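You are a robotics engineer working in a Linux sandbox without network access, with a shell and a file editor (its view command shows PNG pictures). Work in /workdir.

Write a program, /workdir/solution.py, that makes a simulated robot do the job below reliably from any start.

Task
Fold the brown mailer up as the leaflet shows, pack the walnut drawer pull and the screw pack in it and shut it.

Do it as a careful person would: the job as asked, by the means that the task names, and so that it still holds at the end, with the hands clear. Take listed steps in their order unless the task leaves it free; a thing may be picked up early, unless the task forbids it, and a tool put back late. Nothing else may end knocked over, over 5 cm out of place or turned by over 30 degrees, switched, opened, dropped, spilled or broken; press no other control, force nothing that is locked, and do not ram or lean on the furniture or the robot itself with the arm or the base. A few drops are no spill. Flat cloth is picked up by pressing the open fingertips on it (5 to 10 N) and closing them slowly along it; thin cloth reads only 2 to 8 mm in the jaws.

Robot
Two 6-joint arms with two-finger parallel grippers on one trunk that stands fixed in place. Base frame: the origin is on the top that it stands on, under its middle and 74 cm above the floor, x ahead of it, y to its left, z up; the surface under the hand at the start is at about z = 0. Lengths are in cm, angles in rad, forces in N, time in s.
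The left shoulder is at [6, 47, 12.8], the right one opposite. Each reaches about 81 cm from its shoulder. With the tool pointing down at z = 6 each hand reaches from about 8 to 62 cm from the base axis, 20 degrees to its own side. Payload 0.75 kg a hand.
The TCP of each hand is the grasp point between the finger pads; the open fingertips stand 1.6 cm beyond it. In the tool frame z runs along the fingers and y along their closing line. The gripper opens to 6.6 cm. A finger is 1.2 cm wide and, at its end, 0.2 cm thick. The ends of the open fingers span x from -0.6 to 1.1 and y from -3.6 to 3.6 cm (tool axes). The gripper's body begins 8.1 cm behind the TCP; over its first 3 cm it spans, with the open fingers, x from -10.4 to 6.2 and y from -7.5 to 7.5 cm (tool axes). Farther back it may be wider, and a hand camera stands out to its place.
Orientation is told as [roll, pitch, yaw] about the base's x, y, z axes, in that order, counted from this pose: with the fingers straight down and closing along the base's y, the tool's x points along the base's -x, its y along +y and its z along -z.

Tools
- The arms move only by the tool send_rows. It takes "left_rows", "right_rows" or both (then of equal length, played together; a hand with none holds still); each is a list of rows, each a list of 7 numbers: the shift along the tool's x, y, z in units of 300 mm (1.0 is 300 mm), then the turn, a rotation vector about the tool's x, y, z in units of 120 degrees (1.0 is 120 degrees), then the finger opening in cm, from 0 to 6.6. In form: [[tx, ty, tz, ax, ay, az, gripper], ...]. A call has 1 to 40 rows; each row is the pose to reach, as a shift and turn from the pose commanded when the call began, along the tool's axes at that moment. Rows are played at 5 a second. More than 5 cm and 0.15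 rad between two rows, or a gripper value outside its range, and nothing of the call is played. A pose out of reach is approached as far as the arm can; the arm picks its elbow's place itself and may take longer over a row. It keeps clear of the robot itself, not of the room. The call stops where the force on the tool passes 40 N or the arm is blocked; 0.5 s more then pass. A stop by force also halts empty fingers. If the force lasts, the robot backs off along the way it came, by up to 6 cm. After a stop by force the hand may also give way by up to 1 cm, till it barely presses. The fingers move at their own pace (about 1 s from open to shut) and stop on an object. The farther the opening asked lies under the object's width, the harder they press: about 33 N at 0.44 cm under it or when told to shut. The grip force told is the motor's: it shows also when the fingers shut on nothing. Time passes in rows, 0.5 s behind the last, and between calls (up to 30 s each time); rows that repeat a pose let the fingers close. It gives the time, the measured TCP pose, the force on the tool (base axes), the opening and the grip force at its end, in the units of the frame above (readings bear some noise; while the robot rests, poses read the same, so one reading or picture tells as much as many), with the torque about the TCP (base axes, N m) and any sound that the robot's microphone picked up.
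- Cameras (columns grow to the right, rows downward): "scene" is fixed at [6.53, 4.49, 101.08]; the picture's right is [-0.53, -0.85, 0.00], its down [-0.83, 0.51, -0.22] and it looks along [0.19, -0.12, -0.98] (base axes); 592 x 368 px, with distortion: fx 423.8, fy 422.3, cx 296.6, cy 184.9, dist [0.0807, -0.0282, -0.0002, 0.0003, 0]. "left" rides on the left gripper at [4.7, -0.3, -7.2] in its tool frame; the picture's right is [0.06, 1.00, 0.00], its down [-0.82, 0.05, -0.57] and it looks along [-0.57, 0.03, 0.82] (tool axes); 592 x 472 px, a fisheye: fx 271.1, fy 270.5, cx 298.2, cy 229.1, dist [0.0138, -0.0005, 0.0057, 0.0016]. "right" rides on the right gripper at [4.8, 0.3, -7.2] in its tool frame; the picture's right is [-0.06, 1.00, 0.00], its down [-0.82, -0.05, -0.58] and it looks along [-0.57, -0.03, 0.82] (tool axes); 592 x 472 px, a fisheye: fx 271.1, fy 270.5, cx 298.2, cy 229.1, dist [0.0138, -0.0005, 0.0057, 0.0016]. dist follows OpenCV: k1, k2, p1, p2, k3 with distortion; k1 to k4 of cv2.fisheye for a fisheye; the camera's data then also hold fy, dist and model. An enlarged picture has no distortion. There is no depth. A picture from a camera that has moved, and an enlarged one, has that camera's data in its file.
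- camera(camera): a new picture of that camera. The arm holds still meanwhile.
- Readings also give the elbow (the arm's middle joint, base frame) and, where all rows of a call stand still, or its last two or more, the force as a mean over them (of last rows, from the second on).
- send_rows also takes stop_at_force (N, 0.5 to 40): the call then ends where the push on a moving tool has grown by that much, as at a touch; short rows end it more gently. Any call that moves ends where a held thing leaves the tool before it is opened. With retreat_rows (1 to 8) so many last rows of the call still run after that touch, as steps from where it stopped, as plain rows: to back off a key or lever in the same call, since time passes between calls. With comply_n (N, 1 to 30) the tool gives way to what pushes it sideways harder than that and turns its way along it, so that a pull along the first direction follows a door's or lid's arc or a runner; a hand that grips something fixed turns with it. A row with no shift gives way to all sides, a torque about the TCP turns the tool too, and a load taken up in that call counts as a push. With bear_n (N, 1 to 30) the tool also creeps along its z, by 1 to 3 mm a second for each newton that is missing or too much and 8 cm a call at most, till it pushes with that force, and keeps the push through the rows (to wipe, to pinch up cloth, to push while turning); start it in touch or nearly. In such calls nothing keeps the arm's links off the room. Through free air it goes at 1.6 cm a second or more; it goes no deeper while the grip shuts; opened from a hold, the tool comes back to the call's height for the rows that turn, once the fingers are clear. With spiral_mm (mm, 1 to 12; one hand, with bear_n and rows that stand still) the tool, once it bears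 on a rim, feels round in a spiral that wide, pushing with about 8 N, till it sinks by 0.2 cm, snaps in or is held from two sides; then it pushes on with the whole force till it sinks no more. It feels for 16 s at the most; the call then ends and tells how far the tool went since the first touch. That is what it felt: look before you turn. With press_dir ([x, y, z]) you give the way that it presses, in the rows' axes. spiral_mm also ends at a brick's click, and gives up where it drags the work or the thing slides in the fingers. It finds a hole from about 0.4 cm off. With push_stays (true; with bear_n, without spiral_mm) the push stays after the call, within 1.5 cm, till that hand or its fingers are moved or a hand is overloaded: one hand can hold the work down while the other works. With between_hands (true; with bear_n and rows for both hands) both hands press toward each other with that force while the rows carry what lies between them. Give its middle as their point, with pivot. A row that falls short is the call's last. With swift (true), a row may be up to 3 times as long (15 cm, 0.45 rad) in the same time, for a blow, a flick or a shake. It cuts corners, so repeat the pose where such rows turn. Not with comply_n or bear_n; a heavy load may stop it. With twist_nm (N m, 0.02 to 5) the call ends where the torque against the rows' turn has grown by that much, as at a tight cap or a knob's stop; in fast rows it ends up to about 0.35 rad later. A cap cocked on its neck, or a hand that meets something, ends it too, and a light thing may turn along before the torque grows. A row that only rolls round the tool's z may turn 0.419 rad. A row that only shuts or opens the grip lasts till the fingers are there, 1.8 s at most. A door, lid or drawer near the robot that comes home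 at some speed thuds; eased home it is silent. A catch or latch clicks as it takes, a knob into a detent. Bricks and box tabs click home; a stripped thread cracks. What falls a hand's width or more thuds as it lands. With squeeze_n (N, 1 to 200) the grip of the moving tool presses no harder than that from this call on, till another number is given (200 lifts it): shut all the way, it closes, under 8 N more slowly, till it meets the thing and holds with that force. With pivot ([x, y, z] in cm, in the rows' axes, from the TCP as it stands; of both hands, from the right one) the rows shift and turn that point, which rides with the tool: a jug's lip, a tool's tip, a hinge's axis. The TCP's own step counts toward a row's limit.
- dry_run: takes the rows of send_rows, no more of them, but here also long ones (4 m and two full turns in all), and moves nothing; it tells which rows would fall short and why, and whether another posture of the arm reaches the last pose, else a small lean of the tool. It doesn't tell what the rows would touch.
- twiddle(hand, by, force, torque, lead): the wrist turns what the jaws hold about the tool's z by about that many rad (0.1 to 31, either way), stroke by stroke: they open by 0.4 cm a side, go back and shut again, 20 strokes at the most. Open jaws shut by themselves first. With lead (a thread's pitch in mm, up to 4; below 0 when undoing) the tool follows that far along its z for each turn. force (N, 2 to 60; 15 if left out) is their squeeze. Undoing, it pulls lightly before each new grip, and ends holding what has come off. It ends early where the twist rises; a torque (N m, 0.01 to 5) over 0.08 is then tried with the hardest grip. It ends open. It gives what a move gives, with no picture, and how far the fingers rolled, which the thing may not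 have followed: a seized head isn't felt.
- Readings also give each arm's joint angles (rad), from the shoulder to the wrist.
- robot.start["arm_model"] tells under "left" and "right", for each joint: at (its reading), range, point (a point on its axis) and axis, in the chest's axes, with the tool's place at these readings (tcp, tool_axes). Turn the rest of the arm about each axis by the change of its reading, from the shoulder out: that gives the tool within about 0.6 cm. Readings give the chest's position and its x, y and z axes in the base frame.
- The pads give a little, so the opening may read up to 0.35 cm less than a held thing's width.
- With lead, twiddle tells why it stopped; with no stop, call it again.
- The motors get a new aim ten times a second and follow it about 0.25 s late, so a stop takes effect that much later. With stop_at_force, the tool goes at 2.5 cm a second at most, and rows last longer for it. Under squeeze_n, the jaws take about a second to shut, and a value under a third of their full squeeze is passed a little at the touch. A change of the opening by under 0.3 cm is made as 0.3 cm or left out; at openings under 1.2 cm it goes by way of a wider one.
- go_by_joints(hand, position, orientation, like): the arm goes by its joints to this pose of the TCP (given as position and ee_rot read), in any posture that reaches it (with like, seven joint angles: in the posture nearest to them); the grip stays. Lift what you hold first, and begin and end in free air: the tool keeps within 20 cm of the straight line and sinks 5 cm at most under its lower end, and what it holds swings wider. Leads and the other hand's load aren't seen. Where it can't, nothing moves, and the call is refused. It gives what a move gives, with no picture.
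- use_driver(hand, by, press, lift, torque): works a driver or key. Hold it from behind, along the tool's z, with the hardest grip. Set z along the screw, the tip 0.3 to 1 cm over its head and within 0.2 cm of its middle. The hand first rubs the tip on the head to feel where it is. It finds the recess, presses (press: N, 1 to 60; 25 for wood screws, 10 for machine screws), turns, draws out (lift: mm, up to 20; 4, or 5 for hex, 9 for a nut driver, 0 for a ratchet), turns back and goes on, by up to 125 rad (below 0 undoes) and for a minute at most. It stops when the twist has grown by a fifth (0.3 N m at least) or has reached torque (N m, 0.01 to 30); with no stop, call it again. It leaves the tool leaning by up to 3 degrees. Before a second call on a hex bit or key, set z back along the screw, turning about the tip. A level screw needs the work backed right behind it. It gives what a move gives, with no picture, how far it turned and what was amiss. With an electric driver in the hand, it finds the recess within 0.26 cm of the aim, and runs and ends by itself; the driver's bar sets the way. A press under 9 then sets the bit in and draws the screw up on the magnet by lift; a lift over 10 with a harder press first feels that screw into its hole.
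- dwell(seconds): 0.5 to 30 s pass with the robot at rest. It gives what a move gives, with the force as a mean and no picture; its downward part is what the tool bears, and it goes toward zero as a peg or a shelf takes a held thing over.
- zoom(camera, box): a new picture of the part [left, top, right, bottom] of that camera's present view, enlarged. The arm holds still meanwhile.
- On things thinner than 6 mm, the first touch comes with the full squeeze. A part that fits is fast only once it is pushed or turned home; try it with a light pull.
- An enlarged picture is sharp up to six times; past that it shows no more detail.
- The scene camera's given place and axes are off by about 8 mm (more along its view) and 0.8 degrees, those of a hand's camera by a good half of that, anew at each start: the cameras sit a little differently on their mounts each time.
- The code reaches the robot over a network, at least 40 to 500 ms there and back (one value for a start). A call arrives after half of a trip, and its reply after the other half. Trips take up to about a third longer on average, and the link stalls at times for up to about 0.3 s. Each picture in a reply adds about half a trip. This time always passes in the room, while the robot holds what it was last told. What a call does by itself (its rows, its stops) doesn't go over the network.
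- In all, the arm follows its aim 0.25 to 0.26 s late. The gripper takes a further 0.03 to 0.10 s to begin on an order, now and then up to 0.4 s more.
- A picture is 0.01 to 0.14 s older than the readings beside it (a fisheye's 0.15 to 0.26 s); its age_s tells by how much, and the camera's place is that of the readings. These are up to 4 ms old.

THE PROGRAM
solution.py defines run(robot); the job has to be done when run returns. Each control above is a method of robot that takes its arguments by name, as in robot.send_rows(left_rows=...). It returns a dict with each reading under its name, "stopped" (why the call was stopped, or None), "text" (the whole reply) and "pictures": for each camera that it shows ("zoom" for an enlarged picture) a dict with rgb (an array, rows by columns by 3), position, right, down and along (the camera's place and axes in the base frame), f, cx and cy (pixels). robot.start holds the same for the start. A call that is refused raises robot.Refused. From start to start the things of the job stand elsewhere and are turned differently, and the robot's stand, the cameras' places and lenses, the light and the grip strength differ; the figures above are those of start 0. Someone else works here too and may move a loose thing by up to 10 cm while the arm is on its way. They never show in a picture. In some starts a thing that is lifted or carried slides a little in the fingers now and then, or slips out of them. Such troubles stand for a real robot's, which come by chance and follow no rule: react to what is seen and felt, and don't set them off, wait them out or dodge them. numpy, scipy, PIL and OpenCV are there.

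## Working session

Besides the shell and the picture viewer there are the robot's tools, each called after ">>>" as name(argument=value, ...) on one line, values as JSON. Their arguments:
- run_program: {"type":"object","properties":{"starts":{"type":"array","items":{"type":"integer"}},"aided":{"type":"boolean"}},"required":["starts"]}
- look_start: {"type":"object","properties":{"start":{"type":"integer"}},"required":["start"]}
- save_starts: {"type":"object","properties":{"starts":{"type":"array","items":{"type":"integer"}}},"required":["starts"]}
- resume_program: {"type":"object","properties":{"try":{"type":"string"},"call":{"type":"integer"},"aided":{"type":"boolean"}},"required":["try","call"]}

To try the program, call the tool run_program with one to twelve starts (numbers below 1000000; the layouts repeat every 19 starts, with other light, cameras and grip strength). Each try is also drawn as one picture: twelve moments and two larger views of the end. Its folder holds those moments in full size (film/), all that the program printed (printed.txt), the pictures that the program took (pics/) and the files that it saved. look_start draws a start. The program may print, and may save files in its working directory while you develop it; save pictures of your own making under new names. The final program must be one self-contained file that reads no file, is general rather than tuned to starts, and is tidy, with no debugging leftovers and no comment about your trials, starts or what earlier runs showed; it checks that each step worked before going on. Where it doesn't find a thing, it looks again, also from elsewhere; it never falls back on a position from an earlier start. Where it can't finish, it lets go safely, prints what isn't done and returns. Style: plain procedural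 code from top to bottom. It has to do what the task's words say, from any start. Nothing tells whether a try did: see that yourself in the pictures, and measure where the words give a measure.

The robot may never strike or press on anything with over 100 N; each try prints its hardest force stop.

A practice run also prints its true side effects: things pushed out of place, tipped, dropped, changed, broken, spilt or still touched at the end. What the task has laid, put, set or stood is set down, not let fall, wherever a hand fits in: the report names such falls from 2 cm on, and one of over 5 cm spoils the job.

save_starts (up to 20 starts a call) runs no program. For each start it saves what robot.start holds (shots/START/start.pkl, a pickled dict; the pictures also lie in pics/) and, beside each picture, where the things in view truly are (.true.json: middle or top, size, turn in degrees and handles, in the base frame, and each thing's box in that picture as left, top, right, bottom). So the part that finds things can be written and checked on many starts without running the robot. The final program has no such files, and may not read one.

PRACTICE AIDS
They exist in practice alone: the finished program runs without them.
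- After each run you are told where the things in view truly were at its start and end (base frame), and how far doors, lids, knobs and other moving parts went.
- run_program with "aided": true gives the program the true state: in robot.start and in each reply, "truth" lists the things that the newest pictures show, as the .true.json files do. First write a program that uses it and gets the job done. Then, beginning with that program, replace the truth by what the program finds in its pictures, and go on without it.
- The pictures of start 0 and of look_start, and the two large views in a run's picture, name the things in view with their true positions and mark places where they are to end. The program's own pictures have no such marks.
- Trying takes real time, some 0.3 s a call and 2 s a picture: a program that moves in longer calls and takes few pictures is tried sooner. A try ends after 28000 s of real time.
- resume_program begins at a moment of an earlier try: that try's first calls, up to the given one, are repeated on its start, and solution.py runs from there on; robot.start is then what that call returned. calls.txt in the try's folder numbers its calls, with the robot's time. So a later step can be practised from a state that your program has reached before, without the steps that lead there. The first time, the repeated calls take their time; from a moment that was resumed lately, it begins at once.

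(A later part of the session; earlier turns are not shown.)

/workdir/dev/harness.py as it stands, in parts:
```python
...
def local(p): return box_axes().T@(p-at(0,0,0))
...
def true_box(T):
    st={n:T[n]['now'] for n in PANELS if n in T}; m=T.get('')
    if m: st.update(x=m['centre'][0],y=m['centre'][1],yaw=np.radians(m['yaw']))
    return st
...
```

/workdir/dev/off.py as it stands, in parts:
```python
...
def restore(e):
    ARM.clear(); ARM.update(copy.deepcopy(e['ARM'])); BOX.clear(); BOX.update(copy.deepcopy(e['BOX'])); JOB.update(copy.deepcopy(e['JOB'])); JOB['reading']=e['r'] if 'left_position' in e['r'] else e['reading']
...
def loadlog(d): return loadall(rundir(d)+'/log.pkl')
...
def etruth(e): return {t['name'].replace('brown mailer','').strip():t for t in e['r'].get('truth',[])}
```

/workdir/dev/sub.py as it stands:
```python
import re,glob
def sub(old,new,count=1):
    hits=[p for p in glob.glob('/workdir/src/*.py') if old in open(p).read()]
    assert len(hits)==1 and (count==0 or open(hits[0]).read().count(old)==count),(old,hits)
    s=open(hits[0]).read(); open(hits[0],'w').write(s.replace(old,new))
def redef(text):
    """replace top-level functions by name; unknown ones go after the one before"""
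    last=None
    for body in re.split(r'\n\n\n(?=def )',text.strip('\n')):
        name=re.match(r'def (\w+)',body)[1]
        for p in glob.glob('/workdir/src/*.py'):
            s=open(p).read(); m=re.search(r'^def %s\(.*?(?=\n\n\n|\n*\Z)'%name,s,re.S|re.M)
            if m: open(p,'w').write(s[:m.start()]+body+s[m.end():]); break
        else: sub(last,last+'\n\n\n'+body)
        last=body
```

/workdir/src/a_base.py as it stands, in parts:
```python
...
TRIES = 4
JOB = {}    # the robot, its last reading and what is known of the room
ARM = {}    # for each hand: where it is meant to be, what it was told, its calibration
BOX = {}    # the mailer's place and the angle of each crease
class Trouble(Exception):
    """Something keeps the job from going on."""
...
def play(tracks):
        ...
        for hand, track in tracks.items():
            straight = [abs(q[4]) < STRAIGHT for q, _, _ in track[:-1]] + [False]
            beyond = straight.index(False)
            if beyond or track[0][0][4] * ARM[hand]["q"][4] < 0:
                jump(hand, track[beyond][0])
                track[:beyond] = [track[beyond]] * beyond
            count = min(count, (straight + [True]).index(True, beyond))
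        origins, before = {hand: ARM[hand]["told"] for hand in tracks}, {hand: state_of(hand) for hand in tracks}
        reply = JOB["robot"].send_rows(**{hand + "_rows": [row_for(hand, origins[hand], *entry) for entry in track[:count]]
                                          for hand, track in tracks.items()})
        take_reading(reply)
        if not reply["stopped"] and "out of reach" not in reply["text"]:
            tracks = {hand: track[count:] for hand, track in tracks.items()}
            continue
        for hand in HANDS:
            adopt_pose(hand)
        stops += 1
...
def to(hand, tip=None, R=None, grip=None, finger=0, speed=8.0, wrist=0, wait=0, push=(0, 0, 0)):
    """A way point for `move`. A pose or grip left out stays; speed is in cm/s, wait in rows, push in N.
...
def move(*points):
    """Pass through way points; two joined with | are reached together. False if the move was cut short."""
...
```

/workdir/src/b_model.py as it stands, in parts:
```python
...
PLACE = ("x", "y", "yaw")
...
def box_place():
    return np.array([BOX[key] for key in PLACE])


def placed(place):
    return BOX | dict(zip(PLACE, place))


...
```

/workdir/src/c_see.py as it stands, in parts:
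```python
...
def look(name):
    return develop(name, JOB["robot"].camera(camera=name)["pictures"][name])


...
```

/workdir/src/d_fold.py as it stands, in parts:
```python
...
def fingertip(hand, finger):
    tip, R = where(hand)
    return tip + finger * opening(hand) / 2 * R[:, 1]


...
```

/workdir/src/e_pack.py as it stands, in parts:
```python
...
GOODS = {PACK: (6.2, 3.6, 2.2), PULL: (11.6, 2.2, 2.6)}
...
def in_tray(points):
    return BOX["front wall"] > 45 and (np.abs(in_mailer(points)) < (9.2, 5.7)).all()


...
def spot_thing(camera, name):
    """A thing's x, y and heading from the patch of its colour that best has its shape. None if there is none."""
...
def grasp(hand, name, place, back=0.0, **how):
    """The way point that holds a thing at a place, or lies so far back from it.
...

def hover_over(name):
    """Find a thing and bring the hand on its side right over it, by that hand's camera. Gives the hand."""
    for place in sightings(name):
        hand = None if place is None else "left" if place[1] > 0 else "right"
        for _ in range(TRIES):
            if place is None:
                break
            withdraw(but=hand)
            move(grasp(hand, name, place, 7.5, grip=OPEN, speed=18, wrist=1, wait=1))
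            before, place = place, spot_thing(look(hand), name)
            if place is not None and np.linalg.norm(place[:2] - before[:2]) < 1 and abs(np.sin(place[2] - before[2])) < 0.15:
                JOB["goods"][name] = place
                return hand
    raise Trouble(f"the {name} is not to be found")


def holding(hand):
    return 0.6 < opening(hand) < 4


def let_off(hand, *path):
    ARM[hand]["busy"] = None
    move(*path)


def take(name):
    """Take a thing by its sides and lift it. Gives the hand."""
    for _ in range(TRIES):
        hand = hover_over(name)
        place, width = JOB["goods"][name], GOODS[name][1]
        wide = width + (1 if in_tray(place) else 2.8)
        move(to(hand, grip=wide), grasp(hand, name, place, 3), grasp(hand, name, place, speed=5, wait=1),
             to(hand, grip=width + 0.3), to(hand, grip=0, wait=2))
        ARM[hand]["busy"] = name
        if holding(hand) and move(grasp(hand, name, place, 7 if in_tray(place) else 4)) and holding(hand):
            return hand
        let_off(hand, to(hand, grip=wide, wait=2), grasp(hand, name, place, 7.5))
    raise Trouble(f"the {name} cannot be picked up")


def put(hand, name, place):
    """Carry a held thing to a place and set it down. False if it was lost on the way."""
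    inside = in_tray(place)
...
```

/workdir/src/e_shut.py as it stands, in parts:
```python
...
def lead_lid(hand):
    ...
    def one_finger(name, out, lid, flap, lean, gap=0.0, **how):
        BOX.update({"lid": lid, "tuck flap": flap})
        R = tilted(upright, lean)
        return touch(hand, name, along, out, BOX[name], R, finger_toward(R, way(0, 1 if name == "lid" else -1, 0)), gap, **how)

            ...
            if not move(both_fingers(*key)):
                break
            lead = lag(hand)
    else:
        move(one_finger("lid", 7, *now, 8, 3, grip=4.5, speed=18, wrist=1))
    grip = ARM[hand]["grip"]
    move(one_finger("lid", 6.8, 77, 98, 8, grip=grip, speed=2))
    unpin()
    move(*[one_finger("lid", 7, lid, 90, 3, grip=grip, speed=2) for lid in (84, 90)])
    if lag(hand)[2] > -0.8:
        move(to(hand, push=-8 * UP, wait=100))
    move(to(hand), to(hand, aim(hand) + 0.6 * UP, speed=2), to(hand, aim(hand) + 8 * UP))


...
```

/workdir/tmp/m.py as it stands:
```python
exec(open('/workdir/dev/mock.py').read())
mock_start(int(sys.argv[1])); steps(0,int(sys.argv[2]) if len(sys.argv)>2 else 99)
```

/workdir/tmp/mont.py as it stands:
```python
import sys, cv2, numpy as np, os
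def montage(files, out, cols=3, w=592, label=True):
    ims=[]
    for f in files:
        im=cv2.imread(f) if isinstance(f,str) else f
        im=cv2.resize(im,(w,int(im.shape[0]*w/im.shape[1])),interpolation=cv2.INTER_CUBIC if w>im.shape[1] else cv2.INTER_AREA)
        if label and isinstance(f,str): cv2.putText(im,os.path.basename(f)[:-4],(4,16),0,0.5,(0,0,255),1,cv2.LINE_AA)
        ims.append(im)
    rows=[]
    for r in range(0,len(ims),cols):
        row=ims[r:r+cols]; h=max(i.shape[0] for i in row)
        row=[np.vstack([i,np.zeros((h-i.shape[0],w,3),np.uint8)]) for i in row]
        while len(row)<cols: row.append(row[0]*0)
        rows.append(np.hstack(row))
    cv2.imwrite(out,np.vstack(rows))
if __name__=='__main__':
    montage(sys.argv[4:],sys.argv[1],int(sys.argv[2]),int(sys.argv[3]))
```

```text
truly, at the start (base frame, cm): brown mailer middle [18.2, 7.7, 0.2], turned -105.0 degrees; walnut drawer pull middle [16.1, -28.4, 1.3], turned -128.0 degrees; brown mailer inside top [18.6, 7.6, 0.3], turned -105.0 degrees; screw pack middle [27.0, -25.2, 1.1], turned -168.0 degrees; brown mailer lid middle [33.1, 3.6, 0.2], turned to -0.0 degrees (shut 90.0, open 0.0); brown mailer tuck flap middle [40.1, 1.7, 0.2], turned to -0.0 degrees (shut 90.0, open 0.0); brown mailer left lid wing middle [35.8, 13.3, 0.2], turned to 0.0 degrees (shut 90.0, open 0.0); brown mailer back wall middle [25.7, 5.6, 0.2], turned to -0.0 degrees (shut 90.0, open 0.0); brown mailer right lid wing middle [30.5, -6.2, 0.2], turned to 0.0 degrees (shut 90.0, open 0.0); mailer leaflet middle [53.3, 15.3, 13.3], turned -89.0 degrees; brown mailer left back ear middle [28.5, 16.5, 0.2], turned to 0.0 degrees (shut 90.0, open 0.0); brown mailer right back ear middle [22.6, -5.2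, 0.2], turned to 0.0 degrees (shut 90.0, open 0.0); brown mailer left outer wall middle [21.4, 19.2, 0.2], turned to -0.0 degrees (shut 90.0, open 0.0); brown mailer right outer wall middle [15.0, -3.9, 0.2], turned to -0.0 degrees (shut 90.0, open 0.0); brown mailer left wall top middle [22.1, 22.1, 0.2], turned to -0.0 degrees (shut 90.0, open 0.0); brown mailer right wall top middle [14.3, -6.8, 0.2], turned to -0.0 degrees (shut 90.0, open 0.0)
truly, at the end (base frame, cm): brown mailer middle [16.9, 1.2, 0.2], turned -92.0 degrees; walnut drawer pull middle [15.5, 1.3, 1.6], turned -92.0 degrees; brown mailer inside top [17.3, 1.2, 0.3], turned -92.0 degrees; brown mailer left wall top middle [17.2, 10.2, 5.4], turned to 94.1 degrees (shut 90.0, open 0.0); brown mailer right wall top middle [16.6, -7.8, 5.5], turned to 90.1 degrees (shut 90.0, open 0.0); brown mailer left lid wing middle [17.1, 9.0, 3.7], turned to 103.1 degrees (shut 90.0, open 0.0); brown mailer left outer wall middle [17.2, 10.6, 2.8], turned to 89.5 degrees (shut 90.0, open 0.0); brown mailer left back ear middle [20.1, 10.1, 2.6], turned to 89.4 degrees (shut 90.0, open 0.0); brown mailer left inner wall middle [17.2, 9.9, 2.8], turned to 85.1 degrees (shut 90.0, open 0.0); brown mailer left front ear middle [14.2, 10.3, 2.7], turned to 89.4 degrees (shut 90.0, open 0.0); brown mailer right lid wing middle [16.6, -6.5, 3.7], turned to 103.0 degrees (shut 90.0, open 0.0); brown mailer right outer wall middle [16.6, -8.1, 2.8], turned to 89.5 degrees (shut 90.0, open 0.0); brown mailer right back ear middle [19.5, -7.9, 2.6], turned to 89.4 degrees (shut 90.0, open 0.0); brown mailer right inner wall middle [16.6, -7.4, 2.9], turned to 89.1 degrees (shut 90.0, open 0.0); brown mailer right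 front ear middle [13.7, -7.7, 2.7], turned to 89.4 degrees (shut 90.0, open 0.0); brown mailer lid middle [16.9, 1.2, 5.5], turned to 87.8 degrees (shut 90.0, open 0.0)
truly, parts that move: brown mailer lid turns from 90 (shut) to 0 (open) degrees: -0 at the start, -38.9 to 87.8 on the way, 87.8 at the end; brown mailer tuck flap turns from 90 (shut) to 0 (open) degrees: -0 at the start, -0 to 117 on the way, 91.7 at the end; brown mailer left lid wing turns from 90 (shut) to 0 (open) degrees: 0 at the start, 0 to 172 on the way, 103.1 at the end; brown mailer back wall turns from 90 (shut) to 0 (open) degrees: -0 at the start, -0 to 144.9 on the way, 91.4 at the end; brown mailer right lid wing turns from 90 (shut) to 0 (open) degrees: 0 at the start, -3.2 to 172 on the way, 103 at the end; brown mailer left back ear turns from 90 (shut) to 0 (open) degrees: 0 at the start, -20 to 162.7 on the way, 89.4 at the end; brown mailer right back ear turns from 90 (shut) to 0 (open) degrees: 0 at the start, -20 to 165.4 on the way, 89.4 at the end; brown mailer left outer wall turns from 90 (shut) to 0 (open) degrees: -0 at the start, -4.7 to 90.5 on the way, 89.5 at the end
```

```bash
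cd /workdir && cp -r src bak/src_058 && ./brief 58 | cut -c1-260
```

```text
== runs/058_start19
[27 37s] spot pack right None [40.0, -21.4, 1.1] 174.0 0
  ! 260 heard: click
  ! 294 heard: click
[407 1036s] MARK 12 shut the lid: lbe=89 lfe=89 liw=84 llw=103 low=90 lwt=95 l=91 rbe=89 rfe=89 riw=92 rlw=103 row=90 rwt=87 | 18.3,2.3,-87 | l[1 0 2] r[-2  1 -2]
== runs/058_start26
  ! 262 heard: click
  ! 297 heard: click
[386 1066s] see shut_lid d[ 0 -1  0] l=-21/-21 tf=36/50 BAD
[411 1147s] MARK 12 shut the lid: lbe=89 lfe=89 liw=87 llw=103 low=90 lwt=92 rbe=89 rfe=89 riw=91 rlw=103 row=90 rwt=88 | 17.1,1.4,-93 | l[2 0 0] r[-1  0 -1]
== runs/058_start40
[24 32s] spot pack scene [ 25.9 -33.8 -98.7] [24.8, -33.3, 1.1] 63.0 0
  ! 264 heard: click
  ! 298 heard: click
[376 1022s] spot pack scene [ 21.1  -0.9 -82.4] [19.9, -0.7, 1.4] 89.0 0
[393 1053s] see shut_lid d[-1 -1  0] l=-23/-23 tf=42/50 BAD
[418 1134s] MARK 12 shut the lid: lbe=89 lfe=89 liw=85 llw=103 low=90 lwt=94 l=91 rbe=89 riw=94 rlw=103 row=90 rwt=85 | 17.5,2.3,-91 | l[-1  0  2]g6.36 r[-1  0  3]
== runs/058_start46
  ! 292 heard: click
  ! 326 heard: click
  ! 401 stopped in row 10 (right hand): 62 N
[411 1052s] see stow d[ 6 -1  1] BAD
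[446 1139s] MARK 12 shut the lid: lbe=89 lfe=89 liw=87 llw=103 low=90 lwt=92 rbe=90 rfe=89 riw=98 rlw=103 row=90 rwt=81 | 17.4,1.2,-87 | l[ 0 -1  1]g6.39 r[ 0  1 -3]
== runs/058_start53
  ! 258 heard: click
  ! 290 heard: click
[403 1041s] MARK 12 shut the lid: lbe=89 lfe=89 liw=84 llw=103 low=90 lwt=95 l=91 rbe=89 rfe=89 riw=90 rlw=103 row=90 rwt=90 | 17.3,0.9,-92 | l[ 0 -1  0] r[ 1  1 -2]
== runs/058_start56
[28 43s] spot pull scene None [31.0, -29.9, 1.3] -11.0 0
  ! 260 heard: click
  ! 292 heard: click
[410 1106s] MARK 12 shut the lid: lbe=89 lfe=89 liw=84 llw=103 low=90 lwt=95 rbe=89 rfe=89 riw=89 rlw=103 row=90 rwt=90 | 16.7,1.3,-94 | l[0 0 0] r[ 2  1 -2]
== runs/058_start57
[27 43s] spot pack right None [40.0, -21.4, 1.1] 174.0 0
  ! 268 heard: click
  ! 303 heard: click
[419 1140s] MARK 12 shut the lid: lbe=89 lfe=89 liw=86 llw=103 low=90 lwt=94 l=88 rbe=89 rfe=89 riw=93 rlw=103 row=90 rwt=86 | 17.8,1.2,-92 | l[1 0 2] r[-1 -1 -2]
== runs/058_start58
[27 33s] spot pack right None [45.5, -14.9, 1.1] -134.0 0
  ! 269 heard: click
  ! 303 heard: click
[416 1012s] MARK 12 shut the lid: lbe=90 lfe=89 liw=85 llw=103 low=90 lwt=94 rbe=90 rfe=89 riw=97 rlw=103 row=90 rwt=82 | 17.8,1.7,-87 | l[ 1 -1  0] r[-2  0 -1]
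== runs/058_start59
  ! 266 heard: click
  ! 299 heard: click
[420 990s] MARK 12 shut the lid: lbe=89 lfe=89 liw=84 llw=103 low=90 lwt=95 l=89 rbe=89 rfe=89 riw=89 rlw=103 row=90 rwt=90 | 17.3,1.9,-92 | l[ 0  2 -1]g6.38 r[ 2  1 -2]
== runs/058_start60
[31 38s] spot pull scene None [20.6, 32.7, 1.3] 167.0 0
[34 44s] spot pull right None [20.6, 32.7, 1.3] 167.0 0
  ! 308 heard: click
  ! 342 heard: click
[454 1085s] MARK 12 shut the lid: lbe=89 lfe=89 liw=85 llw=103 low=90 lwt=94 rbe=90 rfe=89 riw=100 rlw=103 row=90 rwt=79 | 17.4,1.7,-91 | l[ 1 -2  1]g6.39 r[-1  1 -3]
== runs/058_start61
  ! 252 heard: click
  ! 287 heard: click
[398 1084s] MARK 12 shut the lid: lbe=89 lfe=89 liw=86 llw=103 low=90 lwt=93 l=88 rbe=89 rfe=89 riw=93 rlw=103 row=90 rwt=86 | 16.1,1.5,-91 | l[ 0 -1  0]g6.43 r[-2  1 -1]
== runs/058_start62
[176 395s] see fold_back_wall d[-1  0  0] bw=86/86 rbe=-9/-8 rlw=20/16 BAD
  ! 262 heard: click
  ! 295 heard: click
[408 1074s] MARK 12 shut the lid: lbe=89 lfe=89 liw=85 llw=103 low=90 lwt=94 rbe=89 rfe=89 riw=89 rlw=103 row=90 rwt=90 | 16.9,1.2,-92 | l[3 0 1]g6.41 r[-1  0  0]
```

```bash
cd /workdir && for s in 62 58; do echo == $s; tail -14 runs/058_start$s/trace.txt | cut -c1-200; done
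```

```text
== 62
[390 1026s] lead_lid: l=41 tf=102 | 17.6,1.4,-91 | l[-1 -1 -2]g3.42 r[-3 -4  4]
[391 1028s] lead_lid: l=50 tf=112 | 17.6,1.4,-91 | l[-1 -1 -2]g3.42 r[-6 -9  5]
[392 1029s] lead_lid: l=55 tf=117 | 17.6,1.4,-91 | l[-1 -1 -2]g3.42 r[ -6 -11   5]
[393 1031s] lead_lid: lwt=95 l=67 | 17.8,1.4,-90 | l[-1 -1 -2]g3.42 r[ -7 -12   3]
[394 1033s] lead_lid: l=69 tf=107 | 17.6,1.3,-91 | l[-1 -1 -2]g3.42 r[0 9 3]
[395 1036s] unpin:  | 17.5,1.4,-91 | l[ 0  1 -1] r[0 8 3]
  ! 396 stopped in row 3 (right hand): the held thing left the tool
[397 1039s] lead_lid: l=85 tf=94 | 17.0,1.4,-92 | l[0 0 1] r[-2  2  3]
[400 1062s] lead_lid: l=88 tf=92 | 16.9,1.2,-92 | l[1 0 1] r[1 1 1]
[401 1064s] lead_lid:  | 16.9,1.2,-92 | l[1 0 1] r[ 0 -1 -2]
[404 1071s] withdraw: bw=91 | 16.9,1.2,-92 | l[2 0 1]g6.41 r[-1 -1  1]
[405 1074s] withdraw:  | 16.9,1.2,-92 | l[3 0 1]g6.41 r[-1  0  0]
[408 1074s] see shut_lid d[1 0 0] l=86/88? tf=87/92?
[408 1074s] MARK 12 shut the lid: lbe=89 lfe=89 liw=85 llw=103 low=90 lwt=94 rbe=89 rfe=89 riw=89 rlw=103 row=90 rwt=90 | 16.9,1.2,-92 | l[3 0 1]g6.41 r[-1  0  0]
== 58
  ! 398 stopped in row 2 (right hand): the held thing left the tool
[399 969s] lead_lid: liw=86 lwt=93 l=52 tf=117 | 17.7,1.4,-90 | l[-1 -2 -3] r[-2 -5  2]
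[400 970s] lead_lid: lwt=95 l=56 | 17.8,1.4,-89 | l[-1 -2 -3] r[-3 -7  1]
  ! 401 stopped in row 3 (right hand): the held thing left the tool
[402 973s] lead_lid: l=71 tf=102 | 18.6,1.9,-84 | l[-1 -2 -5] r[-1 -5  0]
[403 975s] lead_lid: l=74 | 18.1,1.9,-86 | l[-1 -3 -5] r[0 6 2]
[404 977s] unpin:  | 18.0,1.9,-87 | l[ 0  2 -3] r[-1  3  3]
[405 978s] lead_lid: l=88 tf=91 | 17.9,1.9,-87 | l[ 0  2 -2] r[-1  3  1]
[408 1000s] lead_lid: l=91 tf=88 | 17.8,1.7,-87 | l[1 3 1] r[ 3  1 -3]
[409 1003s] lead_lid:  | 17.8,1.7,-87 | l[2 3 1] r[ 0  1 -2]
[412 1010s] withdraw: bw=91 | 17.8,1.7,-87 | l[ 1  0 -1] r[-1  0  1]
[413 1012s] withdraw:  | 17.8,1.7,-87 | l[1 0 0] r[-2  0 -1]
[416 1012s] see shut_lid d[0 0 0] l=91/91? tf=94/88?
[416 1012s] MARK 12 shut the lid: lbe=90 lfe=89 liw=85 llw=103 low=90 lwt=94 rbe=90 rfe=89 riw=97 rlw=103 row=90 rwt=82 | 17.8,1.7,-87 | l[ 1 -1  0] r[-2  0 -1]
```

```bash
cd /workdir && cat dev/off.py | head -40; cat tmp/pry.py | head -30
```

```text
# offline access to the program's functions
import glob,sys
sys.path.insert(0,'/workdir/tmp')
for _f in sorted(glob.glob('/workdir/src/*.py'))+['/workdir/dev/harness.py']: exec(compile(open(_f).read(),_f,'exec'))
from mont import montage
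def rundir(d):
    a,_,b=str(d).partition('_'); return glob.glob(f'/workdir/runs/{int(a):03d}_start{b or "*"}')[0]
def restore(e):
    ARM.clear(); ARM.update(copy.deepcopy(e['ARM'])); BOX.clear(); BOX.update(copy.deepcopy(e['BOX'])); JOB.update(copy.deepcopy(e['JOB'])); JOB['reading']=e['r'] if 'left_position' in e['r'] else e['reading']
def loadall(fn):
    out=[]
    with open(fn,'rb') as f:
        while f.peek(1): out.append(pickle.load(f))
    return out
def loadlog(d): return loadall(rundir(d)+'/log.pkl')
def loadcam(d,e):
    restore(e); p=dict(e['pic']); p['rgb']=cv2.imread(f"{rundir(d)}/{p['file']}")[...,::-1].copy(); return develop(e['kw']['camera'],p)
def etruth(e): return {t['name'].replace('brown mailer','').strip():t for t in e['r'].get('truth',[])}
exec(open('/workdir/dev/off.py').read())
for d in sorted(glob.glob(f'/workdir/runs/0{sys.argv[1]}_*')):
    k=d.split('/')[-1].replace('start',''); ns=[int(x) for x in re.findall(r'\[(\d+) \d+s\] pry:',open(d+'/trace.txt').read())]; L={e['n']:e for e in loadlog(k)}; out=''; last=0
    for n in ns:
        e=L[n]; restore(e); p=local(fingertip('right',LOWER)); F=box_axes().T@e['r']['right_ft_force']; edge=13.66 if p[1]<0 else 12.55
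        if n>last+2: out+=f"\n{k} {'FL'[int(p[1]>0)]} z{p[2]:.2f} Fz{F[2]:.0f}:"; z0=p[2]
        elif p[2]<1: out+=f" {edge-p[0]:.1f},{100*(p[2]-z0):.0f},{F[0]:.0f}N"
        else: out+=' >'+str([round(t['now']) for m,t in etruth(e).items() if m==('right front ear' if p[1]<0 else 'right lid wing')])
        last=n
    print(out[1:])
```

```bash
cd /workdir && ./tr 58 46 388 412 | cut -c1-220
```

```text
[388] stow: | 17.0,0.9,-89 | l[1 -1 -3] r[1 1 -2]g3.48
[390] see stow d[-1 0 0]
[391] put: | 17.0,0.9,-89 | l[0 -1 -3] r[1 0 -2]g3.48
[392] put: | 17.0,0.9,-89 | l[0 -1 -3] r[0 0 -2]
[396] see lies_in_tray d[0 0 0]
[397] spot pack scene None [19.3, -1.7, 1.4] -89.0 0
[398] spot pack left [19.2 -2.3 89.8] [19.3, -1.7, 1.4] -89.0 0
[398] MARK 10 the screw pack: lbe=89 lfe=89 liw=99 llw=103 low=90 lwt=80 l=-21 rbe=89 rlw=103 row=90 rwt=81 tf=50 | 17.0,0.9,-89 | l[0 -1 -3] r[-1 0 2
[399] hover_over: bw=89 fw=90 | 17.0,0.9,-89 | l[0 -1 -3] r[1 -1 0]
[400] spot pull right [31.3 -45. 0.6] [30.6, -45.4, 1.3] -180.0 0
 ! 401 stopped in row 10 (right hand): 62 N
[401] take: | 17.0,0.9,-89 | l[0 0 0] r[0 0 0]g4.98
[402] take: | 17.0,0.9,-89 | l[0 0 0] r[0 0 -2]
[403] hover_over: | 17.0,0.9,-89 | l[0 0 0] r[0 0 -1]
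[404] spot pull right [35.9 -41.9 0.9] [35.2, -42.4, 1.3] -179.0 0
[405] hover_over: | 17.0,0.9,-89 | l[0 0 0] r[-1 -1 -4]
[406] spot pull right [35.9 -42.1 1.2] [35.2, -42.4, 1.3] -179.0 0
[407] take: | 17.0,0.9,-89 | l[0 0 0] r[1 -1 -2]g2.10
[408] take: | 17.0,0.9,-89 | l[0 0 0] r[1 -2 -4]g2.10
[409] stow: rfe=89 riw=98 | 17.0,0.9,-89 | l[0 0 0] r[1 0 -1]g2.10
[411] see stow d[6 -1 1] BAD
[412] put: | 17.0,0.9,-89 | l[0 0 0] r[1 0 0]g2.10
```

```bash
cd /workdir && cat > tmp/lid.py <<'E'
exec(open('/workdir/dev/off.py').read())
for d in sorted(glob.glob(f'/workdir/runs/0{sys.argv[1]}_*')):
    k=d.split('/')[-1].replace('start',''); L=loadlog(k); K={}
    for e in L:
        K.update(etruth(e))
        if e['name']=='send_rows' and e['n']>350 and e['ARM']['right']['push'][2]==-8: last=(e,dict(K))
    e,K=last; restore(e); b=box_place(); T=true_box(K); BOX.update(placed(np.array([T[k] for k in PLACE])+JOB['shift']))
    print(k,'lid',K['lid']['now'],'moved',box_place()-b,local(fingertip('right',1)),local(fingertip('right',-1)),e['r']['right_ft_force'])
E
python3 tmp/lid.py 58
```

```text
058_19 lid 91.3 moved [ 0.08 -0.    0.03] [ 4.62 -6.44  5.32] [ 4.71 -2.03  5.57] [0.9, 1.5, 9.8]
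058_26 lid 88.5 moved [-0.47  0.01 -0.03] [ 4.93 -5.34  5.69] [ 4.8  -0.93  5.89] [0.6, 1.3, 10.8]
058_40 lid 91.3 moved [-0.12  0.28 -0.01] [ 5.12 -5.89  5.4 ] [ 5.03 -1.31  5.65] [1.3, 3.7, 8.2]
058_46 lid 91.4 moved [-0.01  0.33  0.02] [ 5.31 -6.23  5.18] [ 5.38 -1.68  5.42] [1.1, 0.9, 6.3]
058_53 lid 91.3 moved [-0.47  0.18 -0.03] [ 5.27 -5.5   5.34] [ 5.1  -0.96  5.58] [2.0, 1.7, 7.8]
058_56 lid 88.2 moved [-0.53 -0.06 -0.03] [ 4.75 -5.32  5.7 ] [ 4.65 -1.06  5.91] [1.7, 0.2, 10.1]
058_57 lid 88.4 moved [-0.59  0.06 -0.03] [ 4.89 -5.32  5.74] [ 4.76 -0.9   5.96] [1.3, 2.9, 11.7]
058_58 lid 91.3 moved [0.11 0.43 0.04] [ 5.07 -6.44  5.4 ] [ 5.2  -2.    5.65] [0.8, 2.0, 8.7]
058_59 lid 88.8 moved [-0.48  0.07 -0.01] [ 4.83 -5.42  5.69] [ 4.84 -0.92  5.9 ] [1.2, 2.6, 10.7]
058_60 lid 91.3 moved [-0.57 -0.38 -0.02] [ 4.7  -5.52  5.33] [ 4.59 -0.98  5.57] [1.2, 0.8, 7.8]
058_61 lid 88.5 moved [-0.79 -0.07 -0.02] [ 4.65 -5.17  5.65] [ 4.59 -0.82  5.86] [0.6, -0.2, 10.9]
058_62 lid 87.8 moved [-0.7  -0.1  -0.02] [ 4.61 -5.26  5.76] [ 4.58 -0.91  6.  ] [1.2, 2.8, 11.3]
```

```bash
cd /workdir && python3 - <<'E'
import sys; sys.path.insert(0,'dev')
from sub import *
sub('''    move(*[one_finger("lid", 7, lid, 90, 3, grip=grip, speed=2) for lid in (84, 90)])''',
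    '''    move(*[one_finger("lid", 7, lid, 90, lean, grip=grip, speed=2) for lid, lean in ((84, 3), (90, -5))])''')
sub('''def hover_over(name):''','''def same_place(place, before):
    return place is not None and np.linalg.norm(place[:2] - before[:2]) < 1 and abs(np.sin(place[2] - before[2])) < 0.15


def hover_over(name):''')
sub('''            if place is not None and np.linalg.norm(place[:2] - before[:2]) < 1 and abs(np.sin(place[2] - before[2])) < 0.15:
''','''            if same_place(place, before):
''')
redef('''
def take(name):
    """Take a thing by its sides and lift it, with a last look from just over it in case it has been moved. Gives the hand."""
    for attempt in range(TRIES + 2):
        hand = hover_over(name)
        place, width = JOB["goods"][name], GOODS[name][1]
        wide = width + (1 if in_tray(place) else 2.8)
        move(to(hand, grip=wide), grasp(hand, name, place, 2.4, speed=6, wait=1))
        if attempt < 2 and not same_place(spot_thing(look(hand), name), place):
            continue
        if move(grasp(hand, name, place, speed=2, wait=1), to(hand, grip=width + 0.3), to(hand, grip=0, wait=2)):
            ARM[hand]["busy"] = name
            if holding(hand) and move(grasp(hand, name, place, 7 if in_tray(place) else 4)) and holding(hand):
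                return hand
        let_off(hand, to(hand, grip=wide, wait=2), grasp(hand, name, place, 7.5))
    raise Trouble(f"the {name} cannot be picked up")
''')
E
timeout 500 python3 tmp/m.py 6 | tail -3; grep -h "spot" runs/058_start*/trace.txt | grep -v None | awk '{print}' | head -40
```

```text
-- 10 the screw pack 787
-- 11 he drawer pull 814
-- 12 shut the lid 873
[28 37s] spot pack scene [ 39.1 -20.8 180.8] [40.0, -21.4, 1.1] 174.0 0
[30 42s] spot pack right [ 39.5 -20.9  -4.8] [40.0, -21.4, 1.1] 174.0 0
[31 42s] spot pull scene [ 18.1 -27.3  94.4] [18.9, -28.0, 1.3] -86.0 0
[33 46s] spot pull right [ 18.2 -27.8 -85.9] [18.9, -28.0, 1.3] -86.0 0
[35 48s] spot pull right [ 18.2 -27.9 -86.6] [18.9, -28.0, 1.3] -86.0 0
[41 66s] spot pack right [ 39.5 -21.   -4.6] [40.0, -21.4, 1.1] 174.0 0
[353 910s] spot pack right [ 37.  -36.8  21.1] [37.7, -37.0, 1.1] -161.0 0
[365 932s] spot pack scene [19.8 -0.2 91.2] [20.5, -0.3, 1.4] -88.0 0
[367 938s] spot pull right [ 31.3 -45.1   0.3] [31.8, -45.1, 1.3] -179.0 0
[379 960s] spot pull scene [16.4  2.4 89.9] [16.8, 2.0, 1.6] -90.0 0
[27 43s] spot pack right [  35.2  -23.5 -108.5] [35.0, -23.5, 1.1] -108.0 0
[29 46s] spot pack right [  35.   -23.5 -105.5] [35.0, -23.5, 1.1] -108.0 0
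[30 46s] spot pull scene [ 22.2 -26.6 134.9] [21.8, -26.9, 1.3] -45.0 0
[32 51s] spot pull right [ 22.1 -26.9 134.8] [21.8, -26.9, 1.3] -45.0 0
[34 54s] spot pack right [  35.   -23.5 -105.9] [35.0, -23.5, 1.1] -108.0 0
[40 74s] spot pull right [ 22.1 -27.  134.2] [21.8, -26.9, 1.3] -45.0 0
[357 1008s] spot pack right [ 37.1 -36.7  21.9] [36.8, -37.0, 1.1] -161.0 0
[369 1033s] spot pack scene [ 19.8  -1.4 -93.7] [19.8, -1.4, 1.4] -93.0 0
[371 1040s] spot pull right [ 31.2 -45.1  -0. ] [30.8, -45.0, 1.3] -180.0 0
[383 1066s] spot pull scene [ 16.8   1.3 -91.4] [16.2, 1.3, 1.6] -91.0 0
[24 32s] spot pack scene [ 25.9 -33.8 -98.7] [24.8, -33.3, 1.1] 63.0 0
[27 41s] spot pack right [  25.5  -33.7 -116.6] [24.8, -33.3, 1.1] 63.0 0
[29 43s] spot pack right [  25.5  -33.7 -114.4] [24.8, -33.3, 1.1] 63.0 0
[30 43s] spot pull scene [ 24.3 -24.7 157.8] [24.1, -24.6, 1.3] 158.0 0
[32 48s] spot pull right [ 24.5 -24.7 -22.1] [24.1, -24.6, 1.3] 158.0 0
[34 53s] spot pack right [ 25.5 -33.7  64.9] [24.8, -33.3, 1.1] 63.0 0
[40 70s] spot pull right [ 24.5 -24.8 -22.1] [24.1, -24.6, 1.3] 158.0 0
[364 999s] spot pack right [ 37.3 -37.3  20. ] [36.8, -36.8, 1.1] 20.0 0
[376 1022s] spot pack scene [ 21.1  -0.9 -82.4] [19.9, -0.7, 1.4] 89.0 0
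[378 1030s] spot pull right [ 31.  -44.9   1. ] [30.6, -44.7, 1.3] 180.0 0
[390 1053s] spot pull scene [ 16.6   2.  -90. ] [16.2, 2.1, 1.6] -91.0 0
[24 28s] spot pack scene [ 17.2 -33.8 126.7] [16.4, -33.7, 1.1] -50.0 0
[27 36s] spot pack right [ 16.7 -34.1 136.2] [16.4, -33.7, 1.1] -50.0 0
[29 38s] spot pack right [ 16.5 -34.2 130.4] [16.4, -33.7, 1.1] -50.0 0
[30 38s] spot pull scene [  40.9  -33.4 -151.2] [39.9, -33.7, 1.3] -151.0 0
[32 43s] spot pull right [ 40.4 -33.5  28. ] [39.9, -33.7, 1.3] -151.0 0
[34 44s] spot pull right [ 40.3 -33.4  29.4] [39.9, -33.7, 1.3] -151.0 0
[40 63s] spot pack right [ 16.7 -34.2 135.3] [16.4, -33.7, 1.1] -50.0 0
[385 1004s] spot pack right [ 37.2 -36.8  20.1] [36.8, -37.5, 1.1] -161.0 0
[398 1025s] spot pack left [19.2 -2.3 89.8] [19.3, -1.7, 1.4] -89.0 0
```

```bash
cd /workdir && cat src/*.py > solution.py && python3 -m py_compile solution.py && python3 -m pyflakes solution.py 2>&1 | head; wc solution.py
```

```text
python3.13: No module named pyflakes
 1588 10139 75576 solution.py
```

>>> run_program(starts=[63,64,65,66,67,68,69,70,71,72,73,74])

```text
start 63: the program ran to its end; ended at 1077 s after 418 calls; force stops 0; side effects: none; picture: runs/059_start63/film.png
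truly, at the start (base frame, cm): brown mailer middle [19.9, -1.8, 0.2], turned -90.0 degrees; walnut drawer pull middle [16.3, -34.6, 1.3], turned -28.0 degrees; brown mailer inside top [20.3, -1.8, 0.3], turned -90.0 degrees; screw pack middle [28.7, -25.0, 1.1], turned -129.0 degrees; brown mailer back wall middle [27.7, -1.8, 0.2], turned to -0.0 degrees (shut 90.0, open 0.0); brown mailer lid middle [35.3, -1.8, 0.2], turned to -0.0 degrees (shut 90.0, open 0.0); brown mailer left back ear middle [27.5, 9.4, 0.2], turned to 0.0 degrees (shut 90.0, open 0.0); brown mailer left lid wing middle [35.4, 8.3, 0.2], turned to 0.0 degrees (shut 90.0, open 0.0); brown mailer right back ear middle [27.5, -13.0, 0.2], turned to 0.0 degrees (shut 90.0, open 0.0); brown mailer right lid wing middle [35.4, -11.9, 0.2], turned to 0.0 degrees (shut 90.0, open 0.0); brown mailer tuck flap middle [42.6, -1.8, 0.2], turned to -0.0 degrees (shut 90.0, open 0.0); brown mailer left outer wall middle [19.9, 10.2, 0.2], turned to -0.0 degrees (shut 90.0, open 0.0); brown mailer left wall top middle [19.9, 13.2, 0.2], turned to -0.0 degrees (shut 90.0, open 0.0); brown mailer right outer wall middle [19.9, -13.8, 0.2], turned to -0.0 degrees (shut 90.0, open 0.0); brown mailer front wall middle [12.1, -1.8, 0.2], turned to 0.0 degrees (shut 90.0, open 0.0); brown mailer left inner wall middle [19.9, 16.1, 0.2], turned to -0.0 degrees (shut 90.0, open 0.0)
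truly, at the end (base frame, cm): brown mailer middle [17.2, 0.6, 0.2], turned -92.0 degrees; walnut drawer pull middle [15.6, 0.8, 1.6], turned -93.0 degrees; brown mailer inside top [17.6, 0.6, 0.3], turned -92.0 degrees; brown mailer left wall top middle [17.6, 9.6, 5.5], turned to 89.9 degrees (shut 90.0, open 0.0); brown mailer right wall top middle [16.8, -8.4, 5.5], turned to 87.6 degrees (shut 90.0, open 0.0); brown mailer left outer wall middle [17.6, 10.0, 2.8], turned to 89.5 degrees (shut 90.0, open 0.0); brown mailer left lid wing middle [17.6, 8.4, 3.4], turned to 103.0 degrees (shut 90.0, open 0.0); brown mailer left back ear middle [20.4, 9.5, 2.6], turned to 89.4 degrees (shut 90.0, open 0.0); brown mailer left inner wall middle [17.6, 9.3, 2.9], turned to 89.4 degrees (shut 90.0, open 0.0); brown mailer right back ear middle [19.7, -8.5, 2.6], turned to 89.4 degrees (shut 90.0, open 0.0); brown mailer right outer wall middle [16.8, -8.7, 2.8], turned to 89.5 degrees (shut 90.0, open 0.0); brown mailer right lid wing middle [16.9, -7.1, 3.4], turned to 103.0 degrees (shut 90.0, open 0.0); brown mailer right inner wall middle [16.8, -8.0, 2.9], turned to 91.7 degrees (shut 90.0, open 0.0); brown mailer left front ear middle [14.6, 9.8, 2.7], turned to 89.4 degrees (shut 90.0, open 0.0); brown mailer right front ear middle [13.9, -8.2, 2.7], turned to 89.4 degrees (shut 90.0, open 0.0); brown mailer lid middle [17.2, 0.6, 5.2], turned to 91.4 degrees (shut 90.0, open 0.0)
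truly, parts that move: brown mailer back wall turns from 90 (shut) to 0 (open) degrees: -0 at the start, -0 to 148.1 on the way, 91.3 at the end; brown mailer lid turns from 90 (shut) to 0 (open) degrees: -0 at the start, -38.4 to 91.4 on the way, 91.4 at the end; brown mailer left back ear turns from 90 (shut) to 0 (open) degrees: 0 at the start, -27.8 to 163.9 on the way, 89.4 at the end; brown mailer left lid wing turns from 90 (shut) to 0 (open) degrees: 0 at the start, -0.1 to 172 on the way, 103 at the end; brown mailer right back ear turns from 90 (shut) to 0 (open) degrees: 0 at the start, -27.8 to 163.4 on the way, 89.4 at the end; brown mailer right lid wing turns from 90 (shut) to 0 (open) degrees: 0 at the start, -3.7 to 172 on the way, 103 at the end; brown mailer tuck flap turns from 90 (shut) to 0 (open) degrees: -0 at the start, -0.6 to 117 on the way, 88.1 at the end; brown mailer left outer wall turns from 90 (shut) to 0 (open) degrees: -0 at the start, -3.2 to 90.5 on the way, 89.5 at the end
The mailer is folded, packed and shut.

start 64: the program ran to its end; ended at 1001 s after 417 calls; force stops 0; side effects: none; picture: runs/059_start64/film.png
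truly, at the start (base frame, cm): brown mailer middle [22.4, 2.1, 0.2], turned -79.0 degrees; walnut drawer pull middle [21.8, -26.9, 1.3], turned -45.0 degrees; brown mailer inside top [22.8, 2.1, 0.3], turned -79.0 degrees; screw pack middle [35.0, -23.5, 1.1], turned -108.0 degrees; brown mailer back wall middle [30.1, 3.5, 0.2], turned to -0.0 degrees (shut 90.0, open 0.0); brown mailer right back ear middle [32.0, -7.5, 0.2], turned to 0.0 degrees (shut 90.0, open 0.0); brown mailer right outer wall middle [24.6, -9.7, 0.2], turned to -0.0 degrees (shut 90.0, open 0.0); brown mailer lid middle [37.6, 4.9, 0.2], turned to -0.0 degrees (shut 90.0, open 0.0); brown mailer right lid wing middle [39.5, -5.0, 0.2], turned to 0.0 degrees (shut 90.0, open 0.0); brown mailer right wall top middle [25.2, -12.7, 0.2], turned to -0.0 degrees (shut 90.0, open 0.0); brown mailer front wall middle [14.8, 0.6, 0.2], turned to 0.0 degrees (shut 90.0, open 0.0); brown mailer right inner wall middle [25.7, -15.5, 0.2], turned to 0.0 degrees (shut 90.0, open 0.0); brown mailer right front ear middle [16.9, -10.4, 0.2], turned to -0.0 degrees (shut 90.0, open 0.0); brown mailer left back ear middle [27.9, 14.5, 0.2], turned to 0.0 degrees (shut 90.0, open 0.0); brown mailer left outer wall middle [20.2, 13.9, 0.2], turned to -0.0 degrees (shut 90.0, open 0.0); brown mailer left lid wing middle [35.8, 14.9, 0.2], turned to 0.0 degrees (shut 90.0, open 0.0)
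truly, at the end (base frame, cm): brown mailer middle [17.1, 0.9, 0.2], turned -90.0 degrees; walnut drawer pull middle [15.7, 1.0, 1.6], turned -90.0 degrees; brown mailer inside top [17.5, 0.9, 0.3], turned -90.0 degrees; brown mailer left wall top middle [17.2, 9.9, 5.4], turned to 94.8 degrees (shut 90.0, open 0.0); brown mailer right wall top middle [17.0, -8.1, 5.5], turned to 82.5 degrees (shut 90.0, open 0.0); brown mailer left outer wall middle [17.2, 10.2, 2.8], turned to 89.5 degrees (shut 90.0, open 0.0); brown mailer left lid wing middle [17.2, 8.7, 3.4], turned to 103.0 degrees (shut 90.0, open 0.0); brown mailer left back ear middle [20.0, 9.9, 2.6], turned to 89.4 degrees (shut 90.0, open 0.0); brown mailer right outer wall middle [17.0, -8.5, 2.8], turned to 89.5 degrees (shut 90.0, open 0.0); brown mailer left inner wall middle [17.2, 9.5, 2.8], turned to 84.4 degrees (shut 90.0, open 0.0); brown mailer right back ear middle [19.9, -8.1, 2.6], turned to 89.5 degrees (shut 90.0, open 0.0); brown mailer right inner wall middle [17.0, -7.8, 3.0], turned to 96.6 degrees (shut 90.0, open 0.0); brown mailer right lid wing middle [17.1, -6.9, 3.4], turned to 103.0 degrees (shut 90.0, open 0.0); brown mailer left front ear middle [14.2, 9.9, 2.7], turned to 89.4 degrees (shut 90.0, open 0.0); brown mailer right front ear middle [14.1, -8.1, 2.7], turned to 89.4 degrees (shut 90.0, open 0.0); brown mailer lid middle [17.1, 0.9, 5.2], turned to 91.3 degrees (shut 90.0, open 0.0)
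truly, parts that move: brown mailer back wall turns from 90 (shut) to 0 (open) degrees: -0 at the start, -0 to 146.9 on the way, 91.3 at the end; brown mailer right back ear turns from 90 (shut) to 0 (open) degrees: 0 at the start, -25.3 to 168.3 on the way, 89.5 at the end; brown mailer right outer wall turns from 90 (shut) to 0 (open) degrees: -0 at the start, -0.1 to 90.6 on the way, 89.5 at the end; brown mailer lid turns from 90 (shut) to 0 (open) degrees: -0 at the start, -38.4 to 91.3 on the way, 91.3 at the end; brown mailer right lid wing turns from 90 (shut) to 0 (open) degrees: 0 at the start, -2.2 to 172 on the way, 103 at the end; brown mailer right wall top turns from 90 (shut) to 0 (open) degrees: -0 at the start, -0.6 to 99.3 on the way, 82.5 at the end; brown mailer front wall turns from 90 (shut) to 0 (open) degrees: 0 at the start, 0 to 147.9 on the way, 89.1 at the end; brown mailer right inner wall turns from 90 (shut) to 0 (open) degrees: 0 at the start, 0 to 107.9 on the way, 96.6 at the end
The mailer is folded, packed and shut.

start 65: the program ran to its end; ended at 1116 s after 425 calls; force stops 1, the hardest at 40 N; side effects: none; picture: runs/059_start65/film.png
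truly, at the start (base frame, cm): brown mailer middle [26.9, -0.2, 0.2], turned -51.0 degrees; walnut drawer pull middle [39.9, -33.7, 1.3], turned -151.0 degrees; brown mailer inside top [27.2, 0.0, 0.3], turned -51.0 degrees; screw pack middle [16.4, -33.7, 1.1], turned -50.0 degrees; brown mailer back wall middle [33.0, 4.7, 0.2], turned to -0.0 degrees (shut 90.0, open 0.0); brown mailer front wall middle [20.9, -5.1, 0.2], turned to 0.0 degrees (shut 90.0, open 0.0); brown mailer right outer wall middle [34.4, -9.6, 0.2], turned to -0.0 degrees (shut 90.0, open 0.0); brown mailer right back ear middle [39.9, -4.2, 0.2], turned to 0.0 degrees (shut 90.0, open 0.0); brown mailer left outer wall middle [19.4, 9.1, 0.2], turned to -0.0 degrees (shut 90.0, open 0.0); brown mailer left back ear middle [25.9, 13.3, 0.2], turned to 0.0 degrees (shut 90.0, open 0.0); brown mailer lid middle [39.0, 9.5, 0.2], turned to -0.0 degrees (shut 90.0, open 0.0); brown mailer right front ear middle [28.0, -13.8, 0.2], turned to -0.0 degrees (shut 90.0, open 0.0); brown mailer right wall top middle [36.3, -11.9, 0.2], turned to -0.0 degrees (shut 90.0, open 0.0); brown mailer left front ear middle [13.9, 3.7, 0.2], turned to -0.0 degrees (shut 90.0, open 0.0); brown mailer left wall top middle [17.5, 11.5, 0.2], turned to -0.0 degrees (shut 90.0, open 0.0); brown mailer right lid wing middle [45.4, 1.6, 0.2], turned to 0.0 degrees (shut 90.0, open 0.0)
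truly, at the end (base frame, cm): brown mailer middle [16.1, 0.7, 0.2], turned -94.0 degrees; walnut drawer pull middle [14.8, 0.7, 1.6], turned -94.0 degrees; brown mailer inside top [16.5, 0.7, 0.3], turned -94.0 degrees; brown mailer left wall top middle [16.8, 9.7, 5.4], turned to 93.8 degrees (shut 90.0, open 0.0); brown mailer right wall top middle [15.5, -8.3, 5.5], turned to 89.3 degrees (shut 90.0, open 0.0); brown mailer left outer wall middle [16.8, 10.0, 2.8], turned to 89.5 degrees (shut 90.0, open 0.0); brown mailer left lid wing middle [16.7, 8.4, 3.4], turned to 103.0 degrees (shut 90.0, open 0.0); brown mailer left back ear middle [19.6, 9.5, 2.6], turned to 89.4 degrees (shut 90.0, open 0.0); brown mailer right back ear middle [18.4, -8.5, 2.6], turned to 89.4 degrees (shut 90.0, open 0.0); brown mailer left inner wall middle [16.7, 9.3, 2.8], turned to 85.4 degrees (shut 90.0, open 0.0); brown mailer right outer wall middle [15.5, -8.6, 2.8], turned to 89.5 degrees (shut 90.0, open 0.0); brown mailer right lid wing middle [15.7, -7.1, 3.4], turned to 103.0 degrees (shut 90.0, open 0.0); brown mailer right inner wall middle [15.6, -7.9, 2.9], turned to 90.0 degrees (shut 90.0, open 0.0); brown mailer left front ear middle [13.8, 9.9, 2.7], turned to 89.4 degrees (shut 90.0, open 0.0); brown mailer right front ear middle [12.6, -8.1, 2.7], turned to 89.4 degrees (shut 90.0, open 0.0); brown mailer lid middle [16.2, 0.7, 5.2], turned to 91.4 degrees (shut 90.0, open 0.0)
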